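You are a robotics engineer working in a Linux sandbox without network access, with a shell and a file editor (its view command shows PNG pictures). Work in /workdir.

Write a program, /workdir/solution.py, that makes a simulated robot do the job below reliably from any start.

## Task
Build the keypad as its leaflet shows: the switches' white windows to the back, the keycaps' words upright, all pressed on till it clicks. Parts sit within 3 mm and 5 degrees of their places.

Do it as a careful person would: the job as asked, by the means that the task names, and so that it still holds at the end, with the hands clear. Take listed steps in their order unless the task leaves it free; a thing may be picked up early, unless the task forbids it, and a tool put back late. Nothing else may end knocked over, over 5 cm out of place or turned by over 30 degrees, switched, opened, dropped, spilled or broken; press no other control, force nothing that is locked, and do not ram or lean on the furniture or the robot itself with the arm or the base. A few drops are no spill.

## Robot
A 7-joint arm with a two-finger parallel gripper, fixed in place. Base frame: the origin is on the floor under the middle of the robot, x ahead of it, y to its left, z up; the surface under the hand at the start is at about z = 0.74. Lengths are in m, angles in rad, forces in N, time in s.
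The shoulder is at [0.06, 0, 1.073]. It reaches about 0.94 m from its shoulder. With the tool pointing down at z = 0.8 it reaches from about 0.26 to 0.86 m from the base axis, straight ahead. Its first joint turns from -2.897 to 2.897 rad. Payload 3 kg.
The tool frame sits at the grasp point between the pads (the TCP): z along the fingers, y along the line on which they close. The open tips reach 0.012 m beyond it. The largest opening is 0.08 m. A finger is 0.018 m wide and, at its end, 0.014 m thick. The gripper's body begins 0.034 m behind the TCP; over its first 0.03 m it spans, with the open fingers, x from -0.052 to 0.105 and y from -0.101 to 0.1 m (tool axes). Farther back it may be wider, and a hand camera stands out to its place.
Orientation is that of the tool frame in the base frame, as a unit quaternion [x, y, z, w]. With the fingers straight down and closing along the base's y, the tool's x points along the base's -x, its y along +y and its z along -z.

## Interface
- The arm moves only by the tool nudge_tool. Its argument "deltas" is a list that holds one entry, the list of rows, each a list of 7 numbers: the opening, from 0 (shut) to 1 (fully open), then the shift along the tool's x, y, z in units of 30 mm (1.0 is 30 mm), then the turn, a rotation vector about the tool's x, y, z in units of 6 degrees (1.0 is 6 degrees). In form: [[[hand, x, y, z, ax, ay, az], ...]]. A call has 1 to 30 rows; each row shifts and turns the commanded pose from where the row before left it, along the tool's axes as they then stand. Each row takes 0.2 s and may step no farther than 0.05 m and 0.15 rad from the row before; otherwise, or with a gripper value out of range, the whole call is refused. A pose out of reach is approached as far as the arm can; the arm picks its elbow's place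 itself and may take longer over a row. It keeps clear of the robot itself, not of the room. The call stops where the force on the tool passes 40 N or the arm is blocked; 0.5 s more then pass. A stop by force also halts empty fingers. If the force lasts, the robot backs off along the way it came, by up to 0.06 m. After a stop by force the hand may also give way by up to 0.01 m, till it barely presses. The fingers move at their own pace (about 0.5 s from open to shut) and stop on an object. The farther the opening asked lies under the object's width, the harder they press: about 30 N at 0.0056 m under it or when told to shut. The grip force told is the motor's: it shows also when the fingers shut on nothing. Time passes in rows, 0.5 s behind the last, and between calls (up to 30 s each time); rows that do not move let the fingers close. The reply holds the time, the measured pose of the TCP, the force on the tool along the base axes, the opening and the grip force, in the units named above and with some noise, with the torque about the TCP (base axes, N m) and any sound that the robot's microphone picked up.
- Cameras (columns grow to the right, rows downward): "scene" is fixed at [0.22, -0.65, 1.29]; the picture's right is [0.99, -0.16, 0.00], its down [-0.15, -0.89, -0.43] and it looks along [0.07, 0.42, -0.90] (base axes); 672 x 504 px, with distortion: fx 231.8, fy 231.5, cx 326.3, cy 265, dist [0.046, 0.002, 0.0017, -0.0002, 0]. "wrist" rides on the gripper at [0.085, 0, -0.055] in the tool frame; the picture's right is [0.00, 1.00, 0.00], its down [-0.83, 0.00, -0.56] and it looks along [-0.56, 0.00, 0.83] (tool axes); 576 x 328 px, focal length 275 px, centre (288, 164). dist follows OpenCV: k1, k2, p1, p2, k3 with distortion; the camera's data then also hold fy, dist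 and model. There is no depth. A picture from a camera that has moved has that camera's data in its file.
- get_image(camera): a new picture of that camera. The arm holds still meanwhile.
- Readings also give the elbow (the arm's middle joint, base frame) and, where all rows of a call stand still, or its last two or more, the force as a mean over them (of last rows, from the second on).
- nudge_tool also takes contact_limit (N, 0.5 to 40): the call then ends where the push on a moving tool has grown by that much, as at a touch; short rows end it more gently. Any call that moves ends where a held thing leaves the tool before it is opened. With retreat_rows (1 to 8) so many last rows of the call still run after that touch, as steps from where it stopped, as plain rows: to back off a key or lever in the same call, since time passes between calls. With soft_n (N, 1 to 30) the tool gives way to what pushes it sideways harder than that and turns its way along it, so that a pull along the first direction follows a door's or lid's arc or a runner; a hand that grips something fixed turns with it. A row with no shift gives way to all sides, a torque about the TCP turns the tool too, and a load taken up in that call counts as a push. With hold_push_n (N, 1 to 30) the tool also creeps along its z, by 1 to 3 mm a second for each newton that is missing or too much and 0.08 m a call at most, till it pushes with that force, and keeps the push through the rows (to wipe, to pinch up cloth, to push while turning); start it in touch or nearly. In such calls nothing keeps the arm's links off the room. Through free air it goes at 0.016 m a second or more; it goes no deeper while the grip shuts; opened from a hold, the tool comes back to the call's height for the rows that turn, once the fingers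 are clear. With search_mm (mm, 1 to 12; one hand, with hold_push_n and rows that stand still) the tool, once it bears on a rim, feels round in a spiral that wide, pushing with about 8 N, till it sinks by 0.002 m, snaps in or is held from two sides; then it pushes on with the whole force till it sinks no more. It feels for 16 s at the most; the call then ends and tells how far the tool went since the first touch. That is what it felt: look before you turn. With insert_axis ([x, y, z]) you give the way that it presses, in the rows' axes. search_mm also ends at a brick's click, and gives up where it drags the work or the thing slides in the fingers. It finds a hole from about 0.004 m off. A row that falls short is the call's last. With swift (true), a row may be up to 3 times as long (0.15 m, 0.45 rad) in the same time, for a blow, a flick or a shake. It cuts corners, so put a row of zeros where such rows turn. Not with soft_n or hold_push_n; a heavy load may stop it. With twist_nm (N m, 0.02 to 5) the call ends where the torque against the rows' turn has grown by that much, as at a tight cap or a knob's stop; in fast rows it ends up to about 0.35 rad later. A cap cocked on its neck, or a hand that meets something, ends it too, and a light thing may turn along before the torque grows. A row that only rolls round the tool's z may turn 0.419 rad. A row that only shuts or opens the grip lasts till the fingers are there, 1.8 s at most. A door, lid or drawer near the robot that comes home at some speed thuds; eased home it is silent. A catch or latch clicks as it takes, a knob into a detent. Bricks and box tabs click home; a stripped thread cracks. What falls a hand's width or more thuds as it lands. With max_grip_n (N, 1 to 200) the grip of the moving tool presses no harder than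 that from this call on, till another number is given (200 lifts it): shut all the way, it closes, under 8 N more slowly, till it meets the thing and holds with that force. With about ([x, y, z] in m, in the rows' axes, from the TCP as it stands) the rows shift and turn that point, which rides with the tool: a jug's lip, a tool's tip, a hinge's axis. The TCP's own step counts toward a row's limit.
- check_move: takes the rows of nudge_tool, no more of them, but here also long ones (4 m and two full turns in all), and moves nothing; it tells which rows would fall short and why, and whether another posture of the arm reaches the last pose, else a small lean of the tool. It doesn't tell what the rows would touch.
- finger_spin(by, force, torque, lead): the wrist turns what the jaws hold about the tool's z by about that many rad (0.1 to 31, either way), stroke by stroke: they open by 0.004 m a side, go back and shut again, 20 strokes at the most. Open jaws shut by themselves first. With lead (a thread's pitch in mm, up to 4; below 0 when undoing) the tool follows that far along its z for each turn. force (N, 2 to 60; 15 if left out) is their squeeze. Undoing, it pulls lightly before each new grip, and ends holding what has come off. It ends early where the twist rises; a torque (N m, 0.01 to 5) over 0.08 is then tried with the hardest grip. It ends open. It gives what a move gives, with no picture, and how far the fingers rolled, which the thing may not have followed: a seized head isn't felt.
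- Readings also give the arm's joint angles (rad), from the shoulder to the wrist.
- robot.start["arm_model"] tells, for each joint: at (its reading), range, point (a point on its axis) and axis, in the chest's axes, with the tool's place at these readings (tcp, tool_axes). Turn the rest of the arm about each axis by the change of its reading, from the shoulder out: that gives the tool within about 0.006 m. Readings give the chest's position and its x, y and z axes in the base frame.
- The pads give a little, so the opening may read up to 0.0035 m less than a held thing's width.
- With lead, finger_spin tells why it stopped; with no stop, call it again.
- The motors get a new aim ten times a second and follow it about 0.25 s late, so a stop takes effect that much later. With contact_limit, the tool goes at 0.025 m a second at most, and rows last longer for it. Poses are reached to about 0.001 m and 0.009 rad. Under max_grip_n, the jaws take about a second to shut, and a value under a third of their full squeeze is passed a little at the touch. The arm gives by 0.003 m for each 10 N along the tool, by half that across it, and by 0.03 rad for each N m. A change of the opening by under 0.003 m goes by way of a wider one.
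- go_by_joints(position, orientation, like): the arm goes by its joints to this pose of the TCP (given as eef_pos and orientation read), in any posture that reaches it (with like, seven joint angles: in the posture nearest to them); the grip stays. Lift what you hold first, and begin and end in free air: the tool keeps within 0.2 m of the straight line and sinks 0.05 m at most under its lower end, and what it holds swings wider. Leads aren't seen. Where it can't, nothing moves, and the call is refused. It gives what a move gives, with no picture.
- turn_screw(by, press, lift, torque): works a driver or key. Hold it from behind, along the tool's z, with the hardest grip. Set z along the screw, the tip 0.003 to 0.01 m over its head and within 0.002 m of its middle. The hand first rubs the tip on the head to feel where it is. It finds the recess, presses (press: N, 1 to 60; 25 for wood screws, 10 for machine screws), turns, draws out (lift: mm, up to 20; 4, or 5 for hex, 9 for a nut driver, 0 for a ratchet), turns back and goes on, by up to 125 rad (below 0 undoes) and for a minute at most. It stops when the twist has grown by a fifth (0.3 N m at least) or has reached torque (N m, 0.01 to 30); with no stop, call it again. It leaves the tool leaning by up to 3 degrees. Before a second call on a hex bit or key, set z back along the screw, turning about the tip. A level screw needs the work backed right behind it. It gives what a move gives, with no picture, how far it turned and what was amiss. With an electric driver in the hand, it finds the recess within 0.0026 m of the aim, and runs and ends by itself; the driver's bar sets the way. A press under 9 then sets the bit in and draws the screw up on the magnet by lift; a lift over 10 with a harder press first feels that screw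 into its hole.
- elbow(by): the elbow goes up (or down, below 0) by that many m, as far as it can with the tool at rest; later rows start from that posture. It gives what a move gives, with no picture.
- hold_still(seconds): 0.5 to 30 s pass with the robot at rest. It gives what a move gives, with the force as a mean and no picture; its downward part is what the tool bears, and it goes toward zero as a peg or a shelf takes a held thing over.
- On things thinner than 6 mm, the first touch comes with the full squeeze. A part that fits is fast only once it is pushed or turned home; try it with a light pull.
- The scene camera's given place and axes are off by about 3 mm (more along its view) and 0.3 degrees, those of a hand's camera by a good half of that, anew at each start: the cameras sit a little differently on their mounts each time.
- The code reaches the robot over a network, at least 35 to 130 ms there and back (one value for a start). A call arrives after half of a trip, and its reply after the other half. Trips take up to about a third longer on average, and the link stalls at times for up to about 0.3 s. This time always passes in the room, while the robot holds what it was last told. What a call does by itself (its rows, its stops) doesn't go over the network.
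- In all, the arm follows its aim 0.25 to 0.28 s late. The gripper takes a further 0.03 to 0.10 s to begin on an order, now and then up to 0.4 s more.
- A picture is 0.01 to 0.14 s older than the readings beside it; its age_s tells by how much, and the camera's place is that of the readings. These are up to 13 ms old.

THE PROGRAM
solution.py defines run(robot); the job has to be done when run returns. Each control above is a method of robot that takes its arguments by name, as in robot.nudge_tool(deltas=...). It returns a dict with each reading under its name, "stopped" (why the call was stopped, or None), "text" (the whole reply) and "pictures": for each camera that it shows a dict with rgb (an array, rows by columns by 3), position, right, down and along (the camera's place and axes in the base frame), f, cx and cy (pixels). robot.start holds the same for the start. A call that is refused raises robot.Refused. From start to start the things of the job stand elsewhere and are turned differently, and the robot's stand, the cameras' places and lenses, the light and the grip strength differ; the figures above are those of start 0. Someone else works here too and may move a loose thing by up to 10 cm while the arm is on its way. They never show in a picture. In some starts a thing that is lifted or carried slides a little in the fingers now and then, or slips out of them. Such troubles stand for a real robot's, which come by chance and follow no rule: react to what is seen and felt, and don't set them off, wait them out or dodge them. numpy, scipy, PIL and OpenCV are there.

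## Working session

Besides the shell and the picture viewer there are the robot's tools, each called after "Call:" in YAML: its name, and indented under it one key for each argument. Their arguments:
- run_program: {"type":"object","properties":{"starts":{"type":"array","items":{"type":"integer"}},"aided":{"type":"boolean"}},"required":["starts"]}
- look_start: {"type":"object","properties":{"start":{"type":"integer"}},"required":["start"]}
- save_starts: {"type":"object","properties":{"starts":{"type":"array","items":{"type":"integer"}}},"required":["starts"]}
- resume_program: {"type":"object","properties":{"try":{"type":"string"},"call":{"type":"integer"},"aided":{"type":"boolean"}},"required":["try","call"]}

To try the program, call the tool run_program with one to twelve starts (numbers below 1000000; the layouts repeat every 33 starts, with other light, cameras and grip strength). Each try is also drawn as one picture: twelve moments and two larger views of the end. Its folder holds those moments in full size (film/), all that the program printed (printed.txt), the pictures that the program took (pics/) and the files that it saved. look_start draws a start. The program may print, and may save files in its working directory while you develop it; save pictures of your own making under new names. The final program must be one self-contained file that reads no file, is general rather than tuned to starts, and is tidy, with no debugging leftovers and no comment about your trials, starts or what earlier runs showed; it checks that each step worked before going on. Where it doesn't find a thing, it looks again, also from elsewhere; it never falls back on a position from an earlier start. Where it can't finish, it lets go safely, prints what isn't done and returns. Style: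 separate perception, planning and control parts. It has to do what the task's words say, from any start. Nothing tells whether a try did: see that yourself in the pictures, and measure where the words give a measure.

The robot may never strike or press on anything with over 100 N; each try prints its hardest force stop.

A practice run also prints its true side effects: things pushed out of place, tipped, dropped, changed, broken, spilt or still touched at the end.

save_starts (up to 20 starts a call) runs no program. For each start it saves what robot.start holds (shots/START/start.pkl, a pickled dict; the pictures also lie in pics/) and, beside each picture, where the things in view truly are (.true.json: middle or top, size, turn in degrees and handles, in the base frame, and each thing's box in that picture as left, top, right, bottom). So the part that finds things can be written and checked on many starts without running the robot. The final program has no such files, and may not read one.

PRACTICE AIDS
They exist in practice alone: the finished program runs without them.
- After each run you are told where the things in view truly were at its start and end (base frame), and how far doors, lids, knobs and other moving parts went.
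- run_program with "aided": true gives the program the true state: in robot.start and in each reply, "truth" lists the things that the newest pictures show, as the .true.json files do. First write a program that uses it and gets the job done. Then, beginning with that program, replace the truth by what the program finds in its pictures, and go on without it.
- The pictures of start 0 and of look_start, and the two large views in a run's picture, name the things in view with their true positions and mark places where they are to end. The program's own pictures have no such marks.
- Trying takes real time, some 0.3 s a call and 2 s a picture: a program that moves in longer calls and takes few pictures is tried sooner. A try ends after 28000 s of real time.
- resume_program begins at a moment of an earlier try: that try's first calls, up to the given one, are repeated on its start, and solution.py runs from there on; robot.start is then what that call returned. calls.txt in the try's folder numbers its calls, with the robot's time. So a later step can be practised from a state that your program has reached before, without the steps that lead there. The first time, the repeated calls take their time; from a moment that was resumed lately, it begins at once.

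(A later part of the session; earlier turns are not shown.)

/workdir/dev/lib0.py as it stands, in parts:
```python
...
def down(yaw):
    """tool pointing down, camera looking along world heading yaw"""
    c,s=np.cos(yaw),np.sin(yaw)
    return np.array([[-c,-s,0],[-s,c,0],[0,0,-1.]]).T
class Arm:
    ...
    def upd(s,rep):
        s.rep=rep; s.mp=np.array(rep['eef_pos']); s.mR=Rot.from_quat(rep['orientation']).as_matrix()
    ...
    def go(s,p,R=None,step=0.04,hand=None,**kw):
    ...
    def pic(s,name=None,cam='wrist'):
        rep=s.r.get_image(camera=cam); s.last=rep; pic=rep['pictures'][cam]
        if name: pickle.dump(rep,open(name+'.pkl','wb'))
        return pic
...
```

View /tmp/a.png

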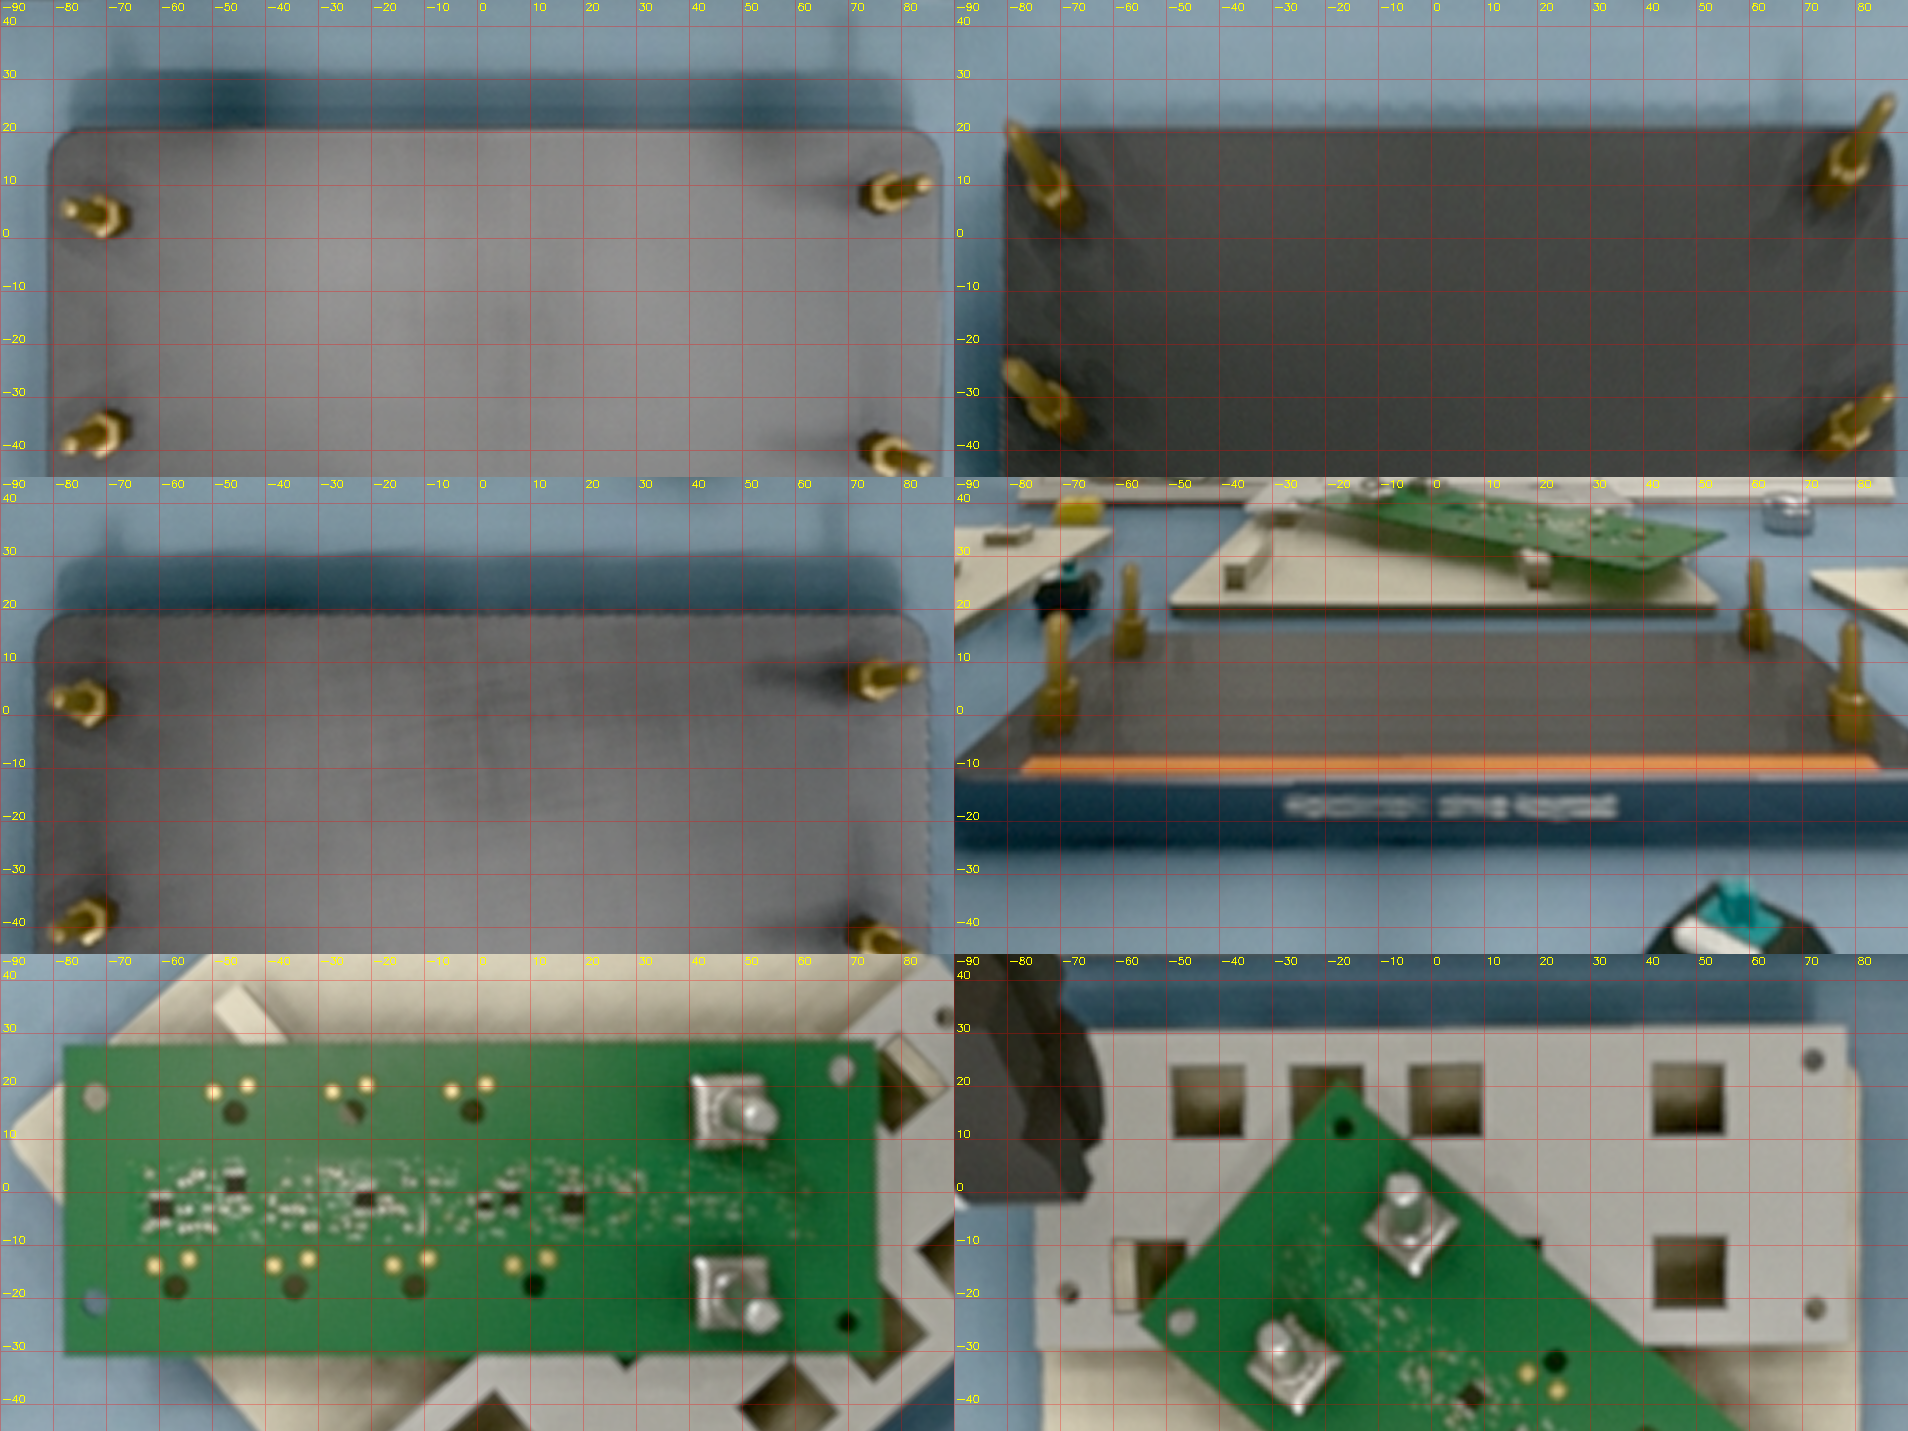

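```bash
cd /workdir; python3 - <<'E'
import json,pickle,cv2,numpy as np
from scipy.spatial.transform import Rotation as Rot
for s in range(33):
    d=pickle.load(open(f'/workdir/shots/{s}/start.pkl','rb'))
    t=json.load(open(f'/workdir/shots/{s}/pics/000_scene.true.json'))['things']
    p=d['pictures']['wrist']; R=np.array(d['arm_model']['tool_axes']).T
    C=np.array([p['right'],p['down'],p['along']]).T
    print(s,np.round(R.T@(p['position']-d['eef_pos'])*1000,1),np.round((R.T@C).T.ravel()[[0,2,6,7,8]],4),p['f'],p['cx'],p['cy'],[(x['name'][:7],round(float(np.hypot(x['centre'][0]-.06,x['centre'][1])),3)) for x in t if np.hypot(x['centre'][0]-.06,x['centre'][1])>0.795],[(x['name'][:7],x['centre'][2],x['tilt']) for x in t if x['size'][0]<.1 and x['foot_top_z'][0]>0.7475])
E
cat > solution.py <<'E'
import sys,os
sys.path.insert(0,'/workdir/dev')
from lib0 import *
def run(robot):
    t0=time.time(); print('wall',t0%10000)
    a=Arm(robot); log=[]
    def err(tag):
        print(tag,'err mm',np.round((a.mp-a.p)*1000,2),'rad',np.round(Rot.from_matrix(a.mR@a.R.T).as_rotvec(),4),'clock',a.rep['clock'],'F',a.rep['force'],'wall %.1f'%(time.time()-t0))
    rng=np.random.default_rng(0)
    for k in range(4):
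        a.go(np.array([0.5,0,0.86])+rng.uniform(-1,1,3)*[.1,.1,.02],down(rng.uniform(-1,1))); err('move')
        for j in range(2):
            a.go(a.p); err('  zero')
        a.upd(robot.hold_still(seconds=1)); err('  hold')
    for k in range(5):
        a.go(a.p+[0.0003,0,0]); err('  +.3x')
    for k in range(5):
        a.go(a.p+[-0.0003,0,0]); err('  -.3x')
    for k in range(4):
        a.go(a.p,Rot.from_rotvec([0,0,0.003]).as_matrix()@a.R); err('  +3mrad')
    for k in range(4):
        a.go(a.p,Rot.from_rotvec([0,0,-0.003]).as_matrix()@a.R); err('  -3mrad')
    for h in (1,0.7,0.45,0.22,0):
        a.hand=h; a.upd(robot.nudge_tool(deltas=[[[h,0,0,0,0,0,0]]])); err('hand %.2f %.4f'%(h,a.rep['width']))
        log.append(('f',a.pic(),a.rep)); print('wall %.1f'%(time.time()-t0))
    print(robot.check_move(deltas=[[[1,-5,0,0,0,0,0],[1,-10,0,0,0,0,0]]]))
    pickle.dump(log,open('log.pkl','wb'))
    print('wall',time.time()%10000)
E
```

```text
0 [ 84.9  -0.2 -55. ] [ 0.0009 -0.001  -0.5628  0.0014  0.8266] 275.1 288.0 164.0 [] []
1 [ 84.6  -0.2 -54.9] [-4.000e-04 -8.000e-04 -5.622e-01  4.000e-04  8.271e-01] 275.1 288.0 164.0 [('blue ke', 0.809)] []
2 [ 85.3   0.4 -54.9] [ 4.000e-04 -8.000e-04 -5.627e-01  9.000e-04  8.267e-01] 275.1 288.0 164.0 [('red key', 0.851), ('purple ', 0.818)] []
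3 [ 85.5   0.  -55.2] [ 2.000e-04 -1.000e-04 -5.618e-01  2.000e-04  8.273e-01] 275.1 288.0 164.0 [] []
4 [ 85.6   0.5 -54.9] [-0.000e+00 -6.000e-04 -5.621e-01  4.000e-04  8.270e-01] 275.1 288.0 164.0 [('green k', 0.863), ('yellow ', 0.807), ('white k', 0.827)] []
5 [ 84.5  -0.2 -55.1] [-6.000e-04 -7.000e-04 -5.623e-01  2.000e-04  8.270e-01] 275.1 288.0 164.0 [('keypad ', 0.807), ('switch ', 0.801), ('red key', 0.868), ('purple ', 0.861)] []
6 [ 84.6  -0.  -54.9] [-1.400e-03  4.000e-04 -5.633e-01 -1.000e-03  8.263e-01] 275.1 288.0 164.0 [('switch ', 0.806), ('red key', 0.809), ('green k', 0.831)] []
7 [ 85.4  -0.5 -55. ] [-0.000e+00  8.000e-04 -5.634e-01 -6.000e-04  8.262e-01] 275.1 288.0 164.0 [('red key', 0.811), ('white k', 0.806), ('purple ', 0.813)] []
8 [ 85.2  -0.3 -54.8] [ 8.000e-04  5.000e-04 -5.625e-01  0.000e+00  8.268e-01] 275.1 288.0 164.0 [] []
9 [ 85.6  -0.1 -55.2] [ 1.200e-03  0.000e+00 -5.633e-01  7.000e-04  8.262e-01] 275.1 288.0 164.0 [] []
10 [ 85.3   0.8 -54.9] [-1.300e-03 -1.000e-04 -5.625e-01 -6.000e-04  8.267e-01] 275.1 288.0 164.0 [('purple ', 0.817), ('orange ', 0.804)] []
11 [ 84.7  -0.5 -55. ] [-1.000e-03  2.000e-04 -5.617e-01 -7.000e-04  8.273e-01] 275.1 288.0 164.0 [('blue ke', 0.853), ('purple ', 0.809), ('orange ', 0.812)] []
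12 [ 85.5  -0.3 -54.9] [-3.000e-04 -0.000e+00 -5.613e-01 -2.000e-04  8.277e-01] 275.1 288.0 164.0 [('yellow ', 0.795)] []
13 [ 84.9  -0.2 -55.1] [ 4.000e-04 -1.300e-03 -5.620e-01  1.300e-03  8.271e-01] 275.1 288.0 164.0 [] []
14 [ 85.3   0.1 -55.2] [-0.0017 -0.0025 -0.5625  0.0011  0.8269] 275.1 288.0 164.0 [('red key', 0.872), ('key swi', 0.819)] []
15 [ 85.3  -0.3 -55. ] [ 7.000e-04 -3.000e-04 -5.625e-01  6.000e-04  8.267e-01] 275.1 288.0 164.0 [('green k', 0.871), ('blue ke', 0.825), ('key swi', 0.807)] []
16 [ 85.3  -0.1 -54.8] [ 0.000e+00 -4.000e-04 -5.625e-01  3.000e-04  8.268e-01] 275.1 288.0 164.0 [('green k', 0.823), ('blue ke', 0.804)] []
17 [ 84.6  -0.2 -55.1] [-2.300e-03 -2.000e-04 -5.633e-01 -1.100e-03  8.263e-01] 275.1 288.0 164.0 [('red key', 0.807), ('yellow ', 0.8)] []
18 [ 84.7   0.4 -54.9] [ 6.000e-04  1.000e-04 -5.633e-01  2.000e-04  8.263e-01] 275.1 288.0 164.0 [('switch ', 0.824), ('blue ke', 0.857), ('knurled', 0.88)] []
19 [ 84.9  -0.5 -55. ] [ 7.000e-04 -4.000e-04 -5.615e-01  8.000e-04  8.275e-01] 275.1 288.0 164.0 [('white k', 0.817)] []
20 [ 85.2   0.7 -55. ] [ 7.000e-04  1.000e-04 -5.619e-01  3.000e-04  8.272e-01] 275.1 288.0 164.0 [('white k', 0.828)] []
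21 [ 85.4   0.4 -54.8] [ 5.000e-04  1.000e-03 -5.622e-01 -7.000e-04  8.270e-01] 275.1 288.0 164.0 [('switch ', 0.833), ('red key', 0.803), ('green k', 0.803), ('purple ', 0.877), ('orange ', 0.85)] []
22 [ 85.    0.1 -55. ] [-2.00e-04 -1.20e-03 -5.62e-01  9.00e-04  8.27e-01] 275.1 288.0 164.0 [('blue ke', 0.815)] []
23 [ 85.5   0.1 -55.2] [ 6.000e-04  6.000e-04 -5.633e-01  0.000e+00  8.261e-01] 275.1 288.0 164.0 [('green k', 0.797)] []
24 [ 84.4  -0.3 -54.9] [ 5.000e-04  4.000e-04 -5.622e-01 -1.000e-04  8.270e-01] 275.1 288.0 164.0 [('green k', 0.851)] []
25 [ 84.9  -0.3 -54.7] [-0.000e+00 -2.000e-04 -5.614e-01  2.000e-04  8.276e-01] 275.1 288.0 164.0 [] []
26 [ 85.4   0.4 -54.9] [-3.000e-04  4.000e-04 -5.624e-01 -5.000e-04  8.270e-01] 275.1 288.0 164.0 [('purple ', 0.823), ('knurled', 0.815)] []
27 [ 84.9   0.5 -55.1] [-0.0016  0.0014 -0.5614 -0.0021  0.8275] 275.1 288.0 164.0 [('purple ', 0.852)] []
28 [ 85.4   0.3 -55. ] [ 7.000e-04  7.000e-04 -5.623e-01 -2.000e-04  8.269e-01] 275.1 288.0 164.0 [] []
29 [ 84.4  -0.7 -55. ] [-4.000e-04  1.400e-03 -5.632e-01 -1.300e-03  8.263e-01] 275.1 288.0 164.0 [] []
30 [ 84.9  -0.2 -54.8] [-3.000e-04 -9.000e-04 -5.627e-01  6.000e-04  8.266e-01] 275.1 288.0 164.0 [] []
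31 [ 84.6  -0.4 -54.9] [ 2.000e-04 -4.000e-04 -5.625e-01  4.000e-04  8.268e-01] 275.1 288.0 164.0 [('red key', 0.841), ('orange ', 0.83)] []
32 [ 85.5   0.7 -55.2] [-1.500e-03 -7.000e-04 -5.615e-01 -3.000e-04  8.275e-01] 275.1 288.0 164.0 [('purple ', 0.85)] []
```

Call:
run_program:
  starts: [25,19]

```text
start 25: the program ran to its end; ended at 45 s after 45 calls; force stops 0; side effects: none; picture: runs/008_start25/film.png
truly, at the start (base frame, m): keypad board middle [0.707, -0.074, 0.765], turned 49.0 degrees; switch plate middle [0.759, -0.054, 0.754], turned -90.0 degrees; key switch middle [0.669, 0.217, 0.749], turned 99.0 degrees; red keycap middle [0.352, -0.246, 0.745], turned 3.0 degrees; key switch middle [0.637, 0.051, 0.749], turned 7.0 degrees; green keycap middle [0.656, -0.209, 0.751], turned 153.0 degrees; key switch middle [0.575, 0.146, 0.754], turned -172.0 degrees; yellow keycap middle [0.777, 0.104, 0.745], turned -169.0 degrees; key switch middle [0.482, 0.066, 0.749], turned 97.0 degrees; blue keycap middle [0.454, -0.196, 0.745], turned -175.0 degrees; key switch middle [0.484, -0.087, 0.749], turned 45.0 degrees; white keycap middle [0.423, -0.001, 0.745], turned 91.0 degrees; key switch middle [0.471, 0.009, 0.749], turned -130.0 degrees; purple keycap middle [0.399, -0.091, 0.745], turned -154.0 degrees; key switch middle [0.653, 0.267, 0.749], turned 143.0 degrees; orange keycap middle [0.747, -0.265, 0.745], turned 80.0 degrees
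truly, at the end (base frame, m): keypad board middle [0.707, -0.074, 0.765], turned 49.0 degrees; switch plate middle [0.759, -0.054, 0.754], turned -90.0 degrees; key switch middle [0.669, 0.217, 0.749], turned 99.0 degrees; red keycap middle [0.352, -0.246, 0.745], turned 3.0 degrees; key switch middle [0.637, 0.051, 0.749], turned 7.0 degrees; green keycap middle [0.656, -0.209, 0.751], turned 153.0 degrees; key switch middle [0.575, 0.146, 0.754], turned -172.0 degrees; key switch middle [0.482, 0.066, 0.749], turned 97.0 degrees; blue keycap middle [0.454, -0.196, 0.745], turned -175.0 degrees; key switch middle [0.484, -0.087, 0.749], turned 45.0 degrees; white keycap middle [0.423, -0.001, 0.745], turned 91.0 degrees; key switch middle [0.471, 0.009, 0.749], turned -130.0 degrees; purple keycap middle [0.399, -0.091, 0.745], turned -154.0 degrees; key switch middle [0.653, 0.267, 0.749], turned 143.0 degrees; orange keycap middle [0.747, -0.265, 0.745], turned 80.0 degrees; knurled knob middle [0.413, -0.296, 0.748], turned 63.0 degrees
06 -0.0019  0.0014] clock 27.8 F [-0.2, 0.2, -0.3] wall 9.6
  +.3x err mm [-0.68 -0.82  0.61] rad [-0.0006 -0.0019  0.0014] clock 28.6 F [0.8, 0.2, 0.3] wall 10.1
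  -.3x err mm [-0.38 -0.82  0.61] rad [-0.0006 -0.0019  0.0014] clock 29.4 F [0.1, -0.8, -0.1] wall 10.4
  -.3x err mm [-0.08 -0.82  0.61] rad [-0.0006 -0.0019  0.0014] clock 30.3 F [0.1, -1.0, -0.6] wall 10.6
  -.3x err mm [ 0.22 -0.82  0.61] rad [-0.0006 -0.0019  0.0014] clock 31.1 F [0.6, -0.6, 0.3] wall 10.9
  -.3x err mm [-0.38 -0.42  0.41] rad [-0.0006 -0.0019  0.0014] clock 31.9 F [0.3, 0.0, 0.8] wall 11.2
  -.3x err mm [ 0.02 -0.42  0.41] rad [-0.0006 -0.0019  0.0014] clock 32.7 F [-1.0, 0.2, 1.0] wall 11.4
  +3mrad err mm [ 0.02 -0.42  0.41] rad [-0.0006 -0.0019 -0.0016] clock 33.5 F [0.5, -0.3, -0.3] wall 11.6
  +3mrad err mm [ 0.02 -0.42  0.41] rad [-0.0006 -0.0019  0.0036] clock 34.3 F [-0.7, -0.2, -0.7] wall 12.2
  +3mrad err mm [ 0.02 -0.42  0.41] rad [-0.0006 -0.0019  0.0006] clock 35.1 F [0.4, -0.1, -0.5] wall 12.5
  +3mrad err mm [ 0.02 -0.42  0.41] rad [-0.0006 -0.0019 -0.0024] clock 35.9 F [-0.8, 0.2, -0.6] wall 12.7
  -3mrad err mm [ 0.02 -0.42  0.41] rad [-0.0006 -0.0019  0.0006] clock 36.7 F [0.4, -0.3, 0.2] wall 13.0
  -3mrad err mm [ 0.02 -0.42  0.41] rad [-0.0006 -0.0019  0.0036] clock 37.5 F [-0.1, 0.2, 0.2] wall 13.2
  -3mrad err mm [ 0.02 -0.42  0.41] rad [-0.0006 -0.0019 -0.0035] clock 38.3 F [-0.5, 0.6, -0.3] wall 13.5
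  -3mrad err mm [ 0.02 -0.42  0.41] rad [-0.0006 -0.0019  0.0014] clock 39.1 F [0.4, 0.6, 0.1] wall 13.8
hand 1.00 0.0798 err mm [ 0.02 -0.42  0.41] rad [-0.0006 -0.0019  0.0014] clock 40.0 F [-0.5, -0.3, 0.1] wall 14.3
wall 14.7
hand 0.70 0.0558 err mm [ 0.02 -0.52  0.41] rad [-0.0006 -0.0019  0.0014] clock 41.1 F [0.7, 0.2, -0.1] wall 15.0
wall 15.3
hand 0.45 0.0361 err mm [ 0.02 -0.42  0.41] rad [-0.0006 -0.0019  0.0014] clock 42.2 F [0.0, 0.7, -0.1] wall 15.6
wall 15.9
hand 0.22 0.0178 err mm [ 0.02 -0.42  0.41] rad [-0.0006 -0.0019  0.0014] clock 43.3 F [-0.2, 0.5, -0.1] wall 16.3
wall 16.6
hand 0.00 0.0000 err mm [ 0.02 -0.52  0.41] rad [-0.0006 -0.0019  0.0014] clock 44.4 F [0.0, -0.4, 0.6] wall 16.8
wall 17.4
{'stopped': None, 'text': 'would fall short: row 2 (row 2: the arm is stretched; short by 0.141 m and 0.0 rad; no clear posture reaches the last pose from here)', 'would fall short': 'row 2 (row 2: the arm is stretched; short by 0.141 m and 0.0 rad; no clear posture reaches the last pose from here)', 'pictures': {}}
wall 4122.731815576553

start 19: the program ran to its end; ended at 41 s after 45 calls; force stops 0; side effects: none; picture: runs/008_start19/film.png
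truly, at the start (base frame, m): keypad board middle [0.699, 0.142, 0.765], turned -50.0 degrees; switch plate middle [0.759, 0.096, 0.754], turned -90.0 degrees; key switch middle [0.417, 0.228, 0.749], turned 7.0 degrees; red keycap middle [0.489, 0.029, 0.745], turned 58.0 degrees; key switch middle [0.392, 0.126, 0.749], turned -148.0 degrees; green keycap middle [0.813, -0.055, 0.745], turned 166.0 degrees; key switch middle [0.478, 0.282, 0.748], turned -68.0 degrees; yellow keycap middle [0.547, -0.162, 0.751], turned -180.0 degrees; key switch middle [0.65, 0.377, 0.749], turned 71.0 degrees; blue keycap middle [0.772, -0.061, 0.745], turned 106.0 degrees; key switch middle [0.443, 0.103, 0.749], turned -82.0 degrees; white keycap middle [0.875, -0.05, 0.745], turned -96.0 degrees; key switch middle [0.48, 0.142, 0.749], turned 126.0 degrees; purple keycap middle [0.594, -0.012, 0.745], turned -2.0 degrees; key switch middle [0.481, 0.331, 0.749], turned -67.0 degrees; orange keycap middle [0.743, -0.015, 0.745], turned -110.0 degrees
truly, at the end (base frame, m): keypad board middle [0.699, 0.142, 0.765], turned -50.0 degrees; switch plate middle [0.759, 0.096, 0.754], turned -90.0 degrees; key switch middle [0.417, 0.228, 0.749], turned 7.0 degrees; red keycap middle [0.489, 0.029, 0.745], turned 58.0 degrees; key switch middle [0.392, 0.126, 0.749], turned -148.0 degrees; green keycap middle [0.813, -0.055, 0.745], turned 166.0 degrees; key switch middle [0.478, 0.282, 0.748], turned -68.0 degrees; yellow keycap middle [0.547, -0.162, 0.751], turned -180.0 degrees; key switch middle [0.65, 0.377, 0.749], turned 71.0 degrees; blue keycap middle [0.772, -0.061, 0.745], turned 106.0 degrees; key switch middle [0.443, 0.103, 0.749], turned -82.0 degrees;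 white keycap middle [0.875, -0.05, 0.745], turned -96.0 degrees; key switch middle [0.48, 0.142, 0.749], turned 126.0 degrees; purple keycap middle [0.594, -0.012, 0.745], turned -2.0 degrees; key switch middle [0.481, 0.331, 0.749], turned -67.0 degrees; orange keycap middle [0.743, -0.015, 0.745], turned -110.0 degrees
0.42  1.11] rad [-0.0025 -0.0013 -0.003 ] clock 25.1 F [0.5, 0.0, 0.3] wall 9.9
  +.3x err mm [ 0.82 -0.52 -0.19] rad [-0.0025 -0.0013 -0.003 ] clock 25.9 F [-0.8, 0.4, 0.0] wall 10.2
  -.3x err mm [ 0.02 -0.42  0.11] rad [-0.0025 -0.0013 -0.003 ] clock 26.6 F [-0.1, 0.4, -0.1] wall 10.5
  -.3x err mm [ 0.32 -0.42  0.11] rad [-0.0025 -0.0013 -0.003 ] clock 27.4 F [0.3, 0.1, -0.4] wall 10.8
  -.3x err mm [-0.48 -0.42 -0.19] rad [-0.0025 -0.0013 -0.003 ] clock 28.1 F [-0.2, -0.2, 1.0] wall 11.0
  -.3x err mm [-0.08 -0.42 -0.19] rad [-0.0025 -0.0013 -0.003 ] clock 28.9 F [0.5, -0.6, 0.3] wall 11.5
  -.3x err mm [ 0.22 -0.42 -0.19] rad [-0.0025 -0.0013 -0.003 ] clock 29.7 F [0.1, -0.5, 0.1] wall 11.8
  +3mrad err mm [ 0.22 -0.42 -0.19] rad [-0.0025 -0.0013 -0.006 ] clock 30.4 F [0.0, 1.0, -0.4] wall 12.0
  +3mrad err mm [ 0.22 -0.42 -0.19] rad [-0.0025 -0.0013 -0.0002] clock 31.2 F [0.1, 0.2, -0.5] wall 12.3
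  +3mrad err mm [ 0.12 -0.32  1.01] rad [-0.0025 -0.0013 -0.0032] clock 31.9 F [0.0, 0.8, -0.6] wall 12.5
  +3mrad err mm [ 0.12 -0.32  0.91] rad [-0.0025 -0.0013 -0.0062] clock 32.7 F [0.1, -0.2, -0.6] wall 12.7
  -3mrad err mm [ 0.12 -0.32  0.91] rad [-0.0025 -0.0013 -0.0032] clock 33.5 F [0.6, 0.2, -1.0] wall 13.0
  -3mrad err mm [ 0.22 -0.42 -0.09] rad [-0.0025 -0.0013 -0.0002] clock 34.2 F [0.1, 0.4, -0.4] wall 13.5
  -3mrad err mm [ 0.32 -0.42  1.01] rad [-0.0025 -0.0013  0.0028] clock 35.0 F [-0.8, 0.2, -0.3] wall 13.7
  -3mrad err mm [0.32 0.68 1.01] rad [-0.0044 -0.0006 -0.0024] clock 35.8 F [0.4, -0.1, 0.1] wall 13.9
hand 1.00 0.0800 err mm [0.32 0.68 1.11] rad [-0.0044 -0.0006 -0.0024] clock 36.5 F [-0.2, 0.6, 0.4] wall 14.2
wall 14.5
hand 0.70 0.0558 err mm [0.32 0.68 1.11] rad [-0.0044 -0.0006 -0.0024] clock 37.5 F [0.9, 0.2, 0.9] wall 14.8
wall 15.1
hand 0.45 0.0359 err mm [0.32 0.68 1.11] rad [-0.0044 -0.0006 -0.0024] clock 38.5 F [0.7, 0.1, -0.6] wall 15.5
wall 16.1
hand 0.22 0.0182 err mm [0.32 0.68 1.11] rad [-0.0044 -0.0006 -0.0024] clock 39.5 F [-0.3, -0.5, 0.2] wall 16.4
wall 16.6
hand 0.00 0.0000 err mm [0.32 0.68 1.11] rad [-0.0044 -0.0006 -0.0024] clock 40.8 F [0.0, -0.5, -0.1] wall 16.9
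wall 17.2
{'stopped': None, 'text': 'would fall short: row 2 (row 2: the arm is stretched; short by 0.142 m and 0.0 rad; no clear posture reaches the last pose from here)', 'would fall short': 'row 2 (row 2: the arm is stretched; short by 0.142 m and 0.0 rad; no clear posture reaches the last pose from here)', 'pictures': {}}
wall 4124.662332773209
```

```bash
cd /workdir; head -28 runs/008_start25/printed.txt | cut -c1-100; python3 - <<'E'
import sys; sys.path.insert(0,'dev')
from lib0 import *
for s in (25,19):
  log=pickle.load(open(f'runs/008_start{s}/log.pkl','rb'))
  for n,p,r in log: print(p['position'],p['right'],p['along'],r['eef_pos'],r['orientation'],r['joint angles'])
  ims=[cv2.resize(((p['rgb'][200:,100:476,::-1]/255)**.5*255).astype(np.uint8),None,fx=2.5,fy=2.5,interpolation=cv2.INTER_CUBIC) for n,p,r in log]
  cv2.imwrite(f'/tmp/f{s}.png',np.vstack(ims))
cv2.imwrite('/tmp/a.png',np.hstack([cv2.imread('/tmp/f25.png'),cv2.imread('/tmp/f19.png')]))
E
```

```text
wall 4105.115431070328
move err mm [-1.79  0.64 -0.54] rad [ 0.0019  0.0035 -0.0006] clock 3.3 F [0.6, 0.0, -0.3] wall 1.0
  zero err mm [-0.99 -0.86 -0.64] rad [0.0036 0.0026 0.0021] clock 4.9 F [0.6, -0.4, 1.0] wall 1.3
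  zero err mm [-1.09 -0.76 -0.74] rad [0.0019 0.0035 0.0021] clock 5.7 F [0.1, 0.0, 0.6] wall 1.6
  hold err mm [-0.99 -0.76 -0.74] rad [0.0036 0.0026 0.0021] clock 7.3 F [0.1, -0.2, -0.7] wall 2.7
move err mm [-0.25 -0.45  0.33] rad [-0.0039 -0.0009  0.0033] clock 10.1 F [0.4, 0.1, -0.2] wall 3.6
  zero err mm [-0.35 -0.55  0.33] rad [-0.0024  0.0015 -0.001 ] clock 10.9 F [0.8, -0.4, 0.7] wall 3
  zero err mm [-0.35 -0.55  0.33] rad [-0.0024  0.0015 -0.001 ] clock 11.7 F [0.3, 1.0, -0.2] wall 4
  hold err mm [-0.35 -0.55  0.33] rad [-0.0024  0.0015 -0.001 ] clock 13.3 F [-0.1, 0.0, 1.0] wall 4
move err mm [-0.62 -0.11  0.37] rad [-0.001  -0.0018  0.0001] clock 16.4 F [0.1, -0.4, -0.6] wall 5.
  zero err mm [-0.62 -0.31  0.27] rad [-0.001  -0.0018  0.0028] clock 17.2 F [0.5, -0.2, -1.1] wall 
  zero err mm [-0.72 -0.31  0.27] rad [-0.001  -0.0018  0.0028] clock 18.0 F [0.4, -0.2, -0.4] wall 
  hold err mm [-0.62 -0.31  0.27] rad [-0.001  -0.0018  0.0028] clock 19.6 F [0.3, 0.0, 0.0] wall 6.
move err mm [ 0.62 -1.02  0.51] rad [0.     0.     0.0014] clock 21.3 F [0.9, -0.2, 0.7] wall 7.5
  zero err mm [ 0.02 -0.22  0.51] rad [-0.0006 -0.0019  0.0014] clock 22.1 F [-0.6, 0.3, 1.1] wall 7
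  zero err mm [ 0.02 -0.22  0.51] rad [-0.0006 -0.0019  0.0014] clock 23.0 F [0.5, 0.5, 0.7] wall 8.
  hold err mm [-0.08 -0.22  0.51] rad [-0.0006 -0.0019  0.0014] clock 24.6 F [0.3, 0.8, -0.5] wall 8
  +.3x err mm [-0.28 -0.22  0.51] rad [-0.0006 -0.0019  0.0014] clock 25.4 F [-1.0, -0.3, 0.6] wall 
  +.3x err mm [-0.68 -0.22  0.51] rad [-0.0006 -0.0019  0.0014] clock 26.2 F [-0.2, 0.5, -1.0] wall 
  +.3x err mm [-0.08 -0.92  0.61] rad [-0.0006 -0.0019  0.0014] clock 27.0 F [0.4, -0.6, -0.4] wall 
  +.3x err mm [-0.38 -0.82  0.61] rad [-0.0006 -0.0019  0.0014] clock 27.8 F [-0.2, 0.2, -0.3] wall 
  +.3x err mm [-0.68 -0.82  0.61] rad [-0.0006 -0.0019  0.0014] clock 28.6 F [0.8, 0.2, 0.3] wall 10
  -.3x err mm [-0.38 -0.82  0.61] rad [-0.0006 -0.0019  0.0014] clock 29.4 F [0.1, -0.8, -0.1] wall 
  -.3x err mm [-0.08 -0.82  0.61] rad [-0.0006 -0.0019  0.0014] clock 30.3 F [0.1, -1.0, -0.6] wall 
  -.3x err mm [ 0.22 -0.82  0.61] rad [-0.0006 -0.0019  0.0014] clock 31.1 F [0.6, -0.6, 0.3] wall 1
  -.3x err mm [-0.38 -0.42  0.41] rad [-0.0006 -0.0019  0.0014] clock 31.9 F [0.3, 0.0, 0.8] wall 11
  -.3x err mm [ 0.02 -0.42  0.41] rad [-0.0006 -0.0019  0.0014] clock 32.7 F [-1.0, 0.2, 1.0] wall 1
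  +3mrad err mm [ 0.02 -0.42  0.41] rad [-0.0006 -0.0019 -0.0016] clock 33.5 F [0.5, -0.3, -0.3] wal
[ 0.5039 -0.0425  0.9246] [6.038e-01 7.971e-01 2.000e-04] [ 0.4487 -0.3398 -0.8265] [0.5715, -0.0937, 0.8696] [0.318, 0.948, 0.0, 0.001] [0.061, 0.258, -0.234, 2.332, 0.112, 0.559, 0.389]
[ 0.5039 -0.0426  0.9246] [6.038e-01 7.971e-01 2.000e-04] [ 0.4487 -0.3398 -0.8265] [0.5715, -0.0938, 0.8696] [0.318, 0.948, 0.0, 0.001] [0.061, 0.258, -0.234, 2.332, 0.112, 0.559, 0.389]
[ 0.5039 -0.0425  0.9246] [6.038e-01 7.971e-01 2.000e-04] [ 0.4487 -0.3398 -0.8265] [0.5715, -0.0937, 0.8696] [0.318, 0.948, 0.0, 0.001] [0.061, 0.258, -0.234, 2.332, 0.112, 0.559, 0.389]
[ 0.5039 -0.0425  0.9246] [6.038e-01 7.971e-01 2.000e-04] [ 0.4487 -0.3398 -0.8265] [0.5715, -0.0937, 0.8696] [0.318, 0.948, 0.0, 0.001] [0.061, 0.258, -0.234, 2.332, 0.112, 0.559, 0.389]
[ 0.5039 -0.0426  0.9246] [6.038e-01 7.971e-01 2.000e-04] [ 0.4487 -0.3398 -0.8265] [0.5715, -0.0938, 0.8696] [0.318, 0.948, 0.0, 0.001] [0.061, 0.258, -0.234, 2.332, 0.112, 0.559, 0.389]
[ 0.5045 -0.0415  0.925 ] [ 0.6049  0.7963 -0.0012] [ 0.4489 -0.3424 -0.8254] [0.5718, -0.0926, 0.8703] [0.32, 0.948, -0.002, 0.001] [-0.119, 0.25, -0.058, 2.334, 0.023, 0.557, 0.456]
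[ 0.5045 -0.0415  0.9249] [ 0.6049  0.7963 -0.0013] [ 0.4489 -0.3424 -0.8254] [0.5718, -0.0926, 0.8703] [0.32, 0.948, -0.002, 0.001] [-0.119, 0.25, -0.058, 2.334, 0.023, 0.557, 0.456]
[ 0.5045 -0.0415  0.9249] [ 0.6049  0.7963 -0.0013] [ 0.4489 -0.3424 -0.8254] [0.5718, -0.0926, 0.8703] [0.32, 0.948, -0.002, 0.001] [-0.119, 0.25, -0.058, 2.334, 0.023, 0.557, 0.456]
[ 0.5045 -0.0415  0.9249] [ 0.6049  0.7963 -0.0013] [ 0.4489 -0.3424 -0.8254] [0.5718, -0.0926, 0.8703] [0.32, 0.948, -0.002, 0.001] [-0.119, 0.25, -0.058, 2.334, 0.023, 0.557, 0.456]
[ 0.5045 -0.0415  0.9249] [ 0.6049  0.7963 -0.0013] [ 0.4489 -0.3424 -0.8254] [0.5718, -0.0926, 0.8703] [0.32, 0.948, -0.002, 0.001] [-0.119, 0.25, -0.058, 2.334, 0.023, 0.557, 0.456]
```

View /tmp/a.png

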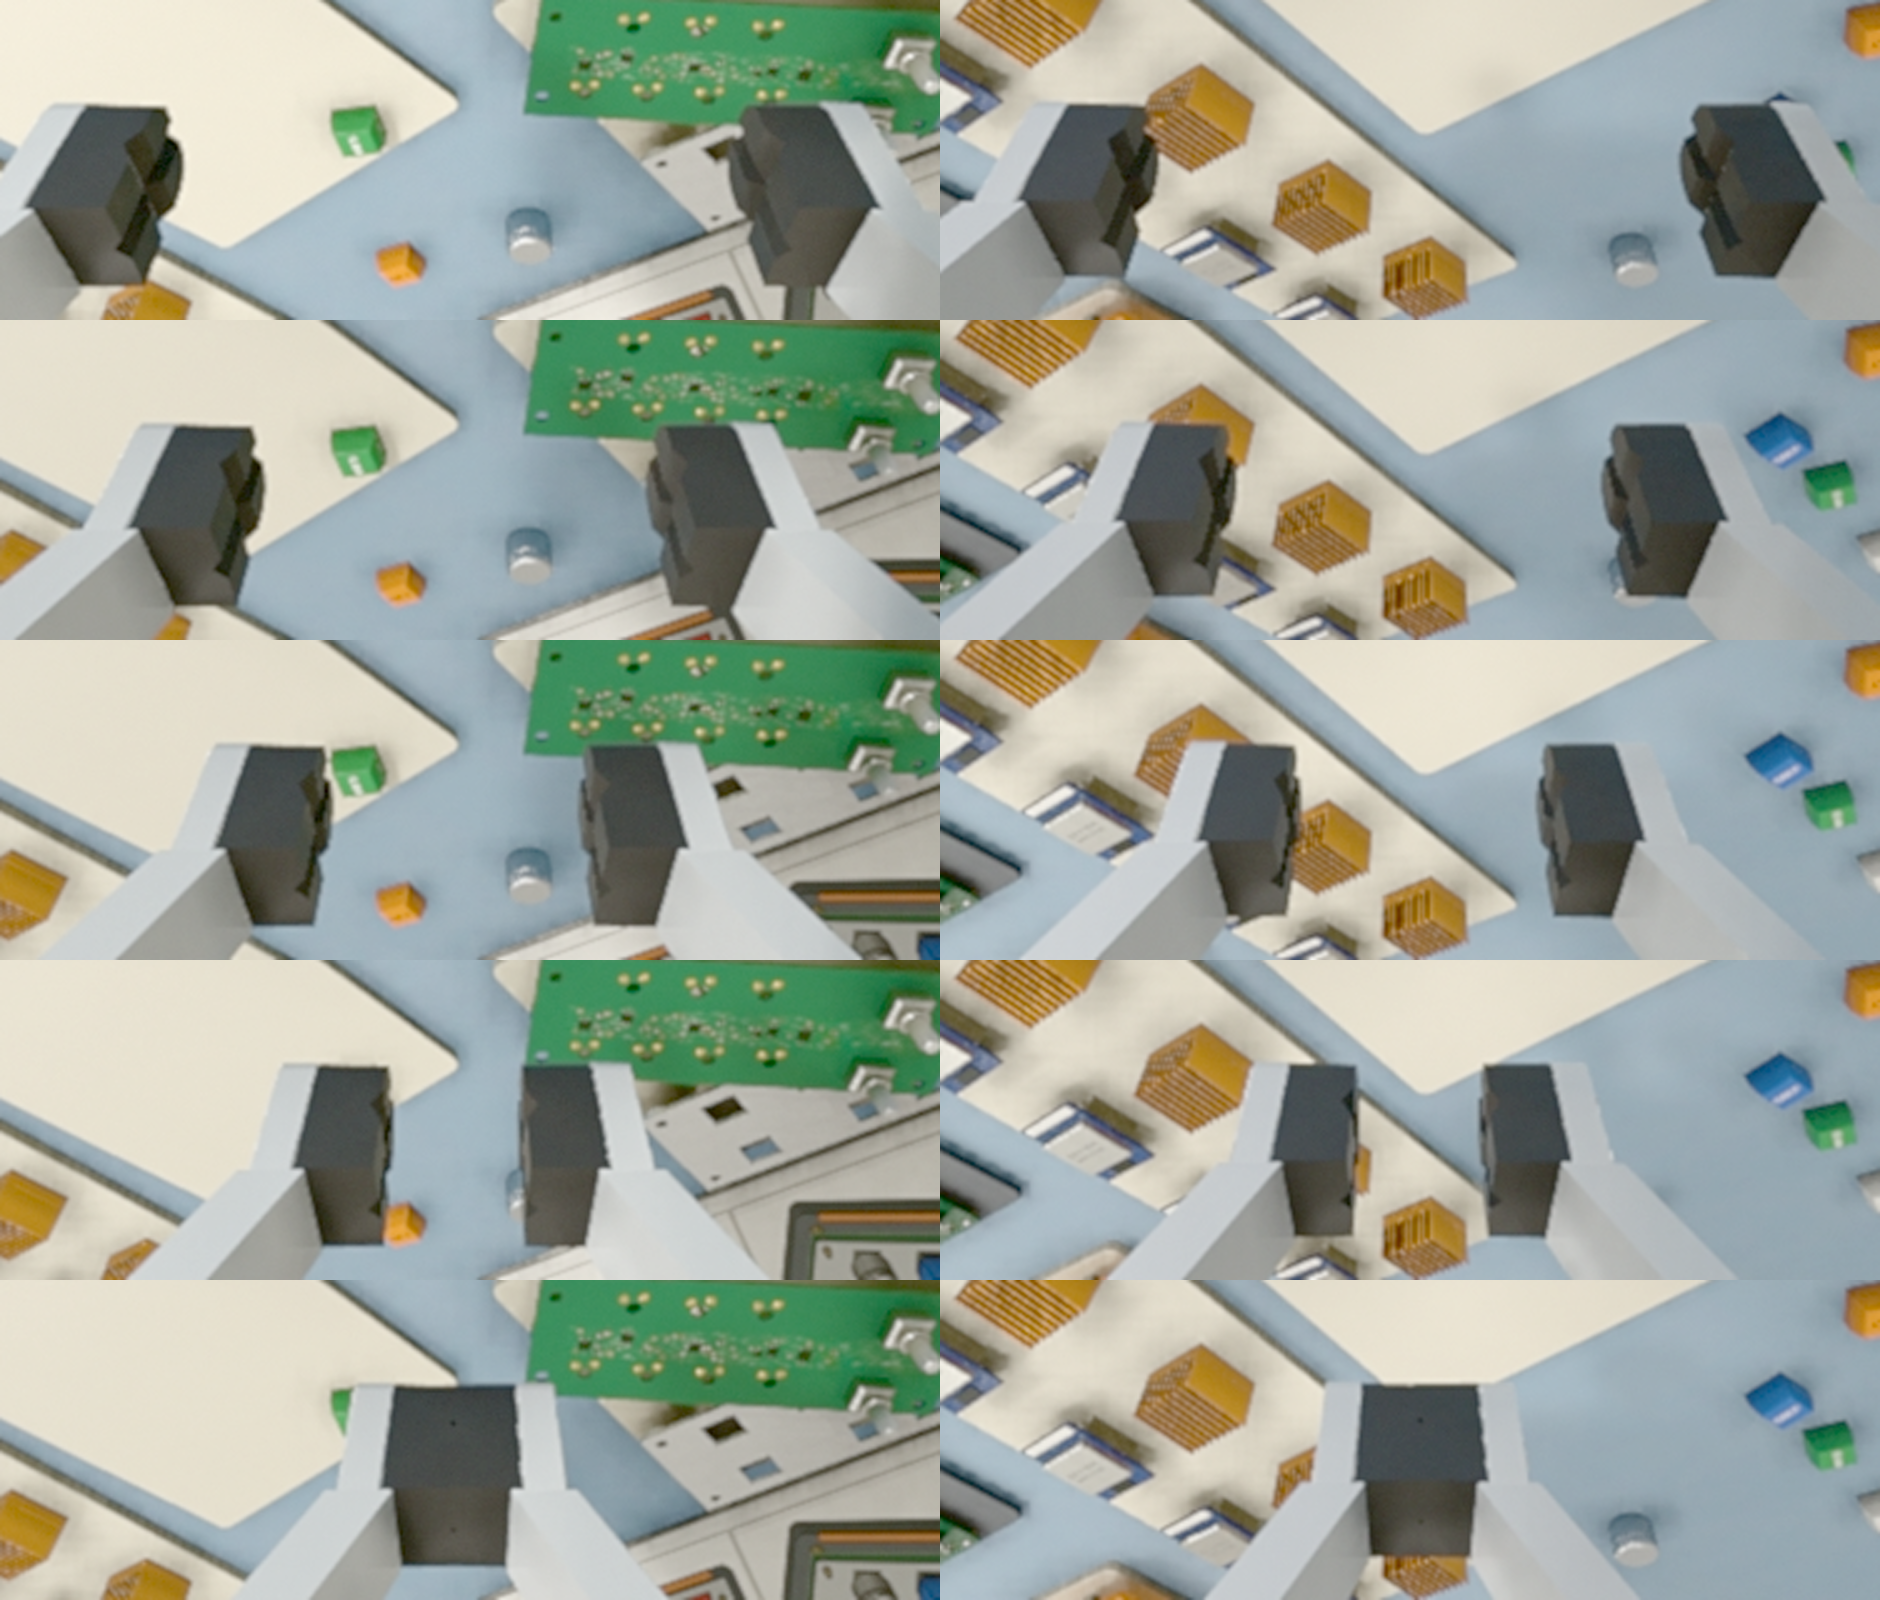

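```bash
cd /workdir; cat > solution.py <<'E'
import sys,os
sys.path.insert(0,'/workdir/dev')
from lib0 import *
def run(robot):
    a=Arm(robot); out=[]
    a.go([0.55,0.1,0.86],down(0.6)); a.go(a.p); a.go(a.p)
    p0=a.p.copy(); R0=a.R.copy()
    def rec(tag):
        pic=a.pic() if tag[0]=='r' else None
        out.append((tag,a.p-p0,a.mp-p0,Rot.from_matrix(a.R@R0.T).as_rotvec(),Rot.from_matrix(a.mR@R0.T).as_rotvec(),a.rep['joint angles'],None if pic is None else np.array([pic['right'],pic['down'],pic['along']])))
    for ax in range(3):
        for sg,n in ((1,16),(-1,10)):
            for k in range(n):
                a.go(a.p+np.eye(3)[ax]*0.0002*sg); rec('t%d'%ax)
    for ax in (2,0):
        for sg,n in ((1,14),(-1,10)):
            for k in range(n):
                a.go(a.p,Rot.from_rotvec(np.eye(3)[ax]*0.0015*sg).as_matrix()@a.R); rec('r%d'%ax)
    pickle.dump(out,open('log.pkl','wb'))
E
```

```text
(no output)
```

Call:
run_program:
  starts: [25]

```text
start 25: the program ran to its end; ended at 111 s after 177 calls; force stops 0; side effects: none; picture: runs/009_start25/film.png
truly, at the start (base frame, m): keypad board middle [0.707, -0.074, 0.765], turned 49.0 degrees; switch plate middle [0.759, -0.054, 0.754], turned -90.0 degrees; key switch middle [0.669, 0.217, 0.749], turned 99.0 degrees; red keycap middle [0.352, -0.246, 0.745], turned 3.0 degrees; key switch middle [0.637, 0.051, 0.749], turned 7.0 degrees; green keycap middle [0.656, -0.209, 0.751], turned 153.0 degrees; key switch middle [0.575, 0.146, 0.754], turned -172.0 degrees; yellow keycap middle [0.777, 0.104, 0.745], turned -169.0 degrees; key switch middle [0.482, 0.066, 0.749], turned 97.0 degrees; blue keycap middle [0.454, -0.196, 0.745], turned -175.0 degrees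; key switch middle [0.484, -0.087, 0.749], turned 45.0 degrees; white keycap middle [0.423, -0.001, 0.745], turned 91.0 degrees; key switch middle [0.471, 0.009, 0.749], turned -130.0 degrees; purple keycap middle [0.399, -0.091, 0.745], turned -154.0 degrees; key switch middle [0.653, 0.267, 0.749], turned 143.0 degrees; orange keycap middle [0.747, -0.265, 0.745], turned 80.0 degrees
truly, at the end (base frame, m): keypad board middle [0.707, -0.074, 0.765], turned 49.0 degrees; switch plate middle [0.759, -0.054, 0.754], turned -90.0 degrees; key switch middle [0.669, 0.217, 0.749], turned 99.0 degrees; red keycap middle [0.352, -0.246, 0.745], turned 3.0 degrees; key switch middle [0.637, 0.051, 0.749], turned 7.0 degrees; green keycap middle [0.656, -0.209, 0.751], turned 153.0 degrees; key switch middle [0.575, 0.146, 0.754], turned -172.0 degrees; yellow keycap middle [0.777, 0.104, 0.745], turned -169.0 degrees; key switch middle [0.482, 0.066, 0.749], turned 97.0 degrees; blue keycap middle [0.454, -0.196, 0.745], turned -175.0 degrees; key switch middle [0.484, -0.087, 0.749], turned 45.0 degrees; white keycap middle [0.423, -0.001, 0.745], turned 91.0 degrees; key switch middle [0.471, 0.009, 0.749], turned -130.0 degrees; purple keycap middle [0.399, -0.091, 0.745], turned -154.0 degrees; key switch middle [0.653, 0.267, 0.749], turned 143.0 degrees; orange keycap middle [0.747, -0.265, 0.745], turned 80.0 degrees
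```

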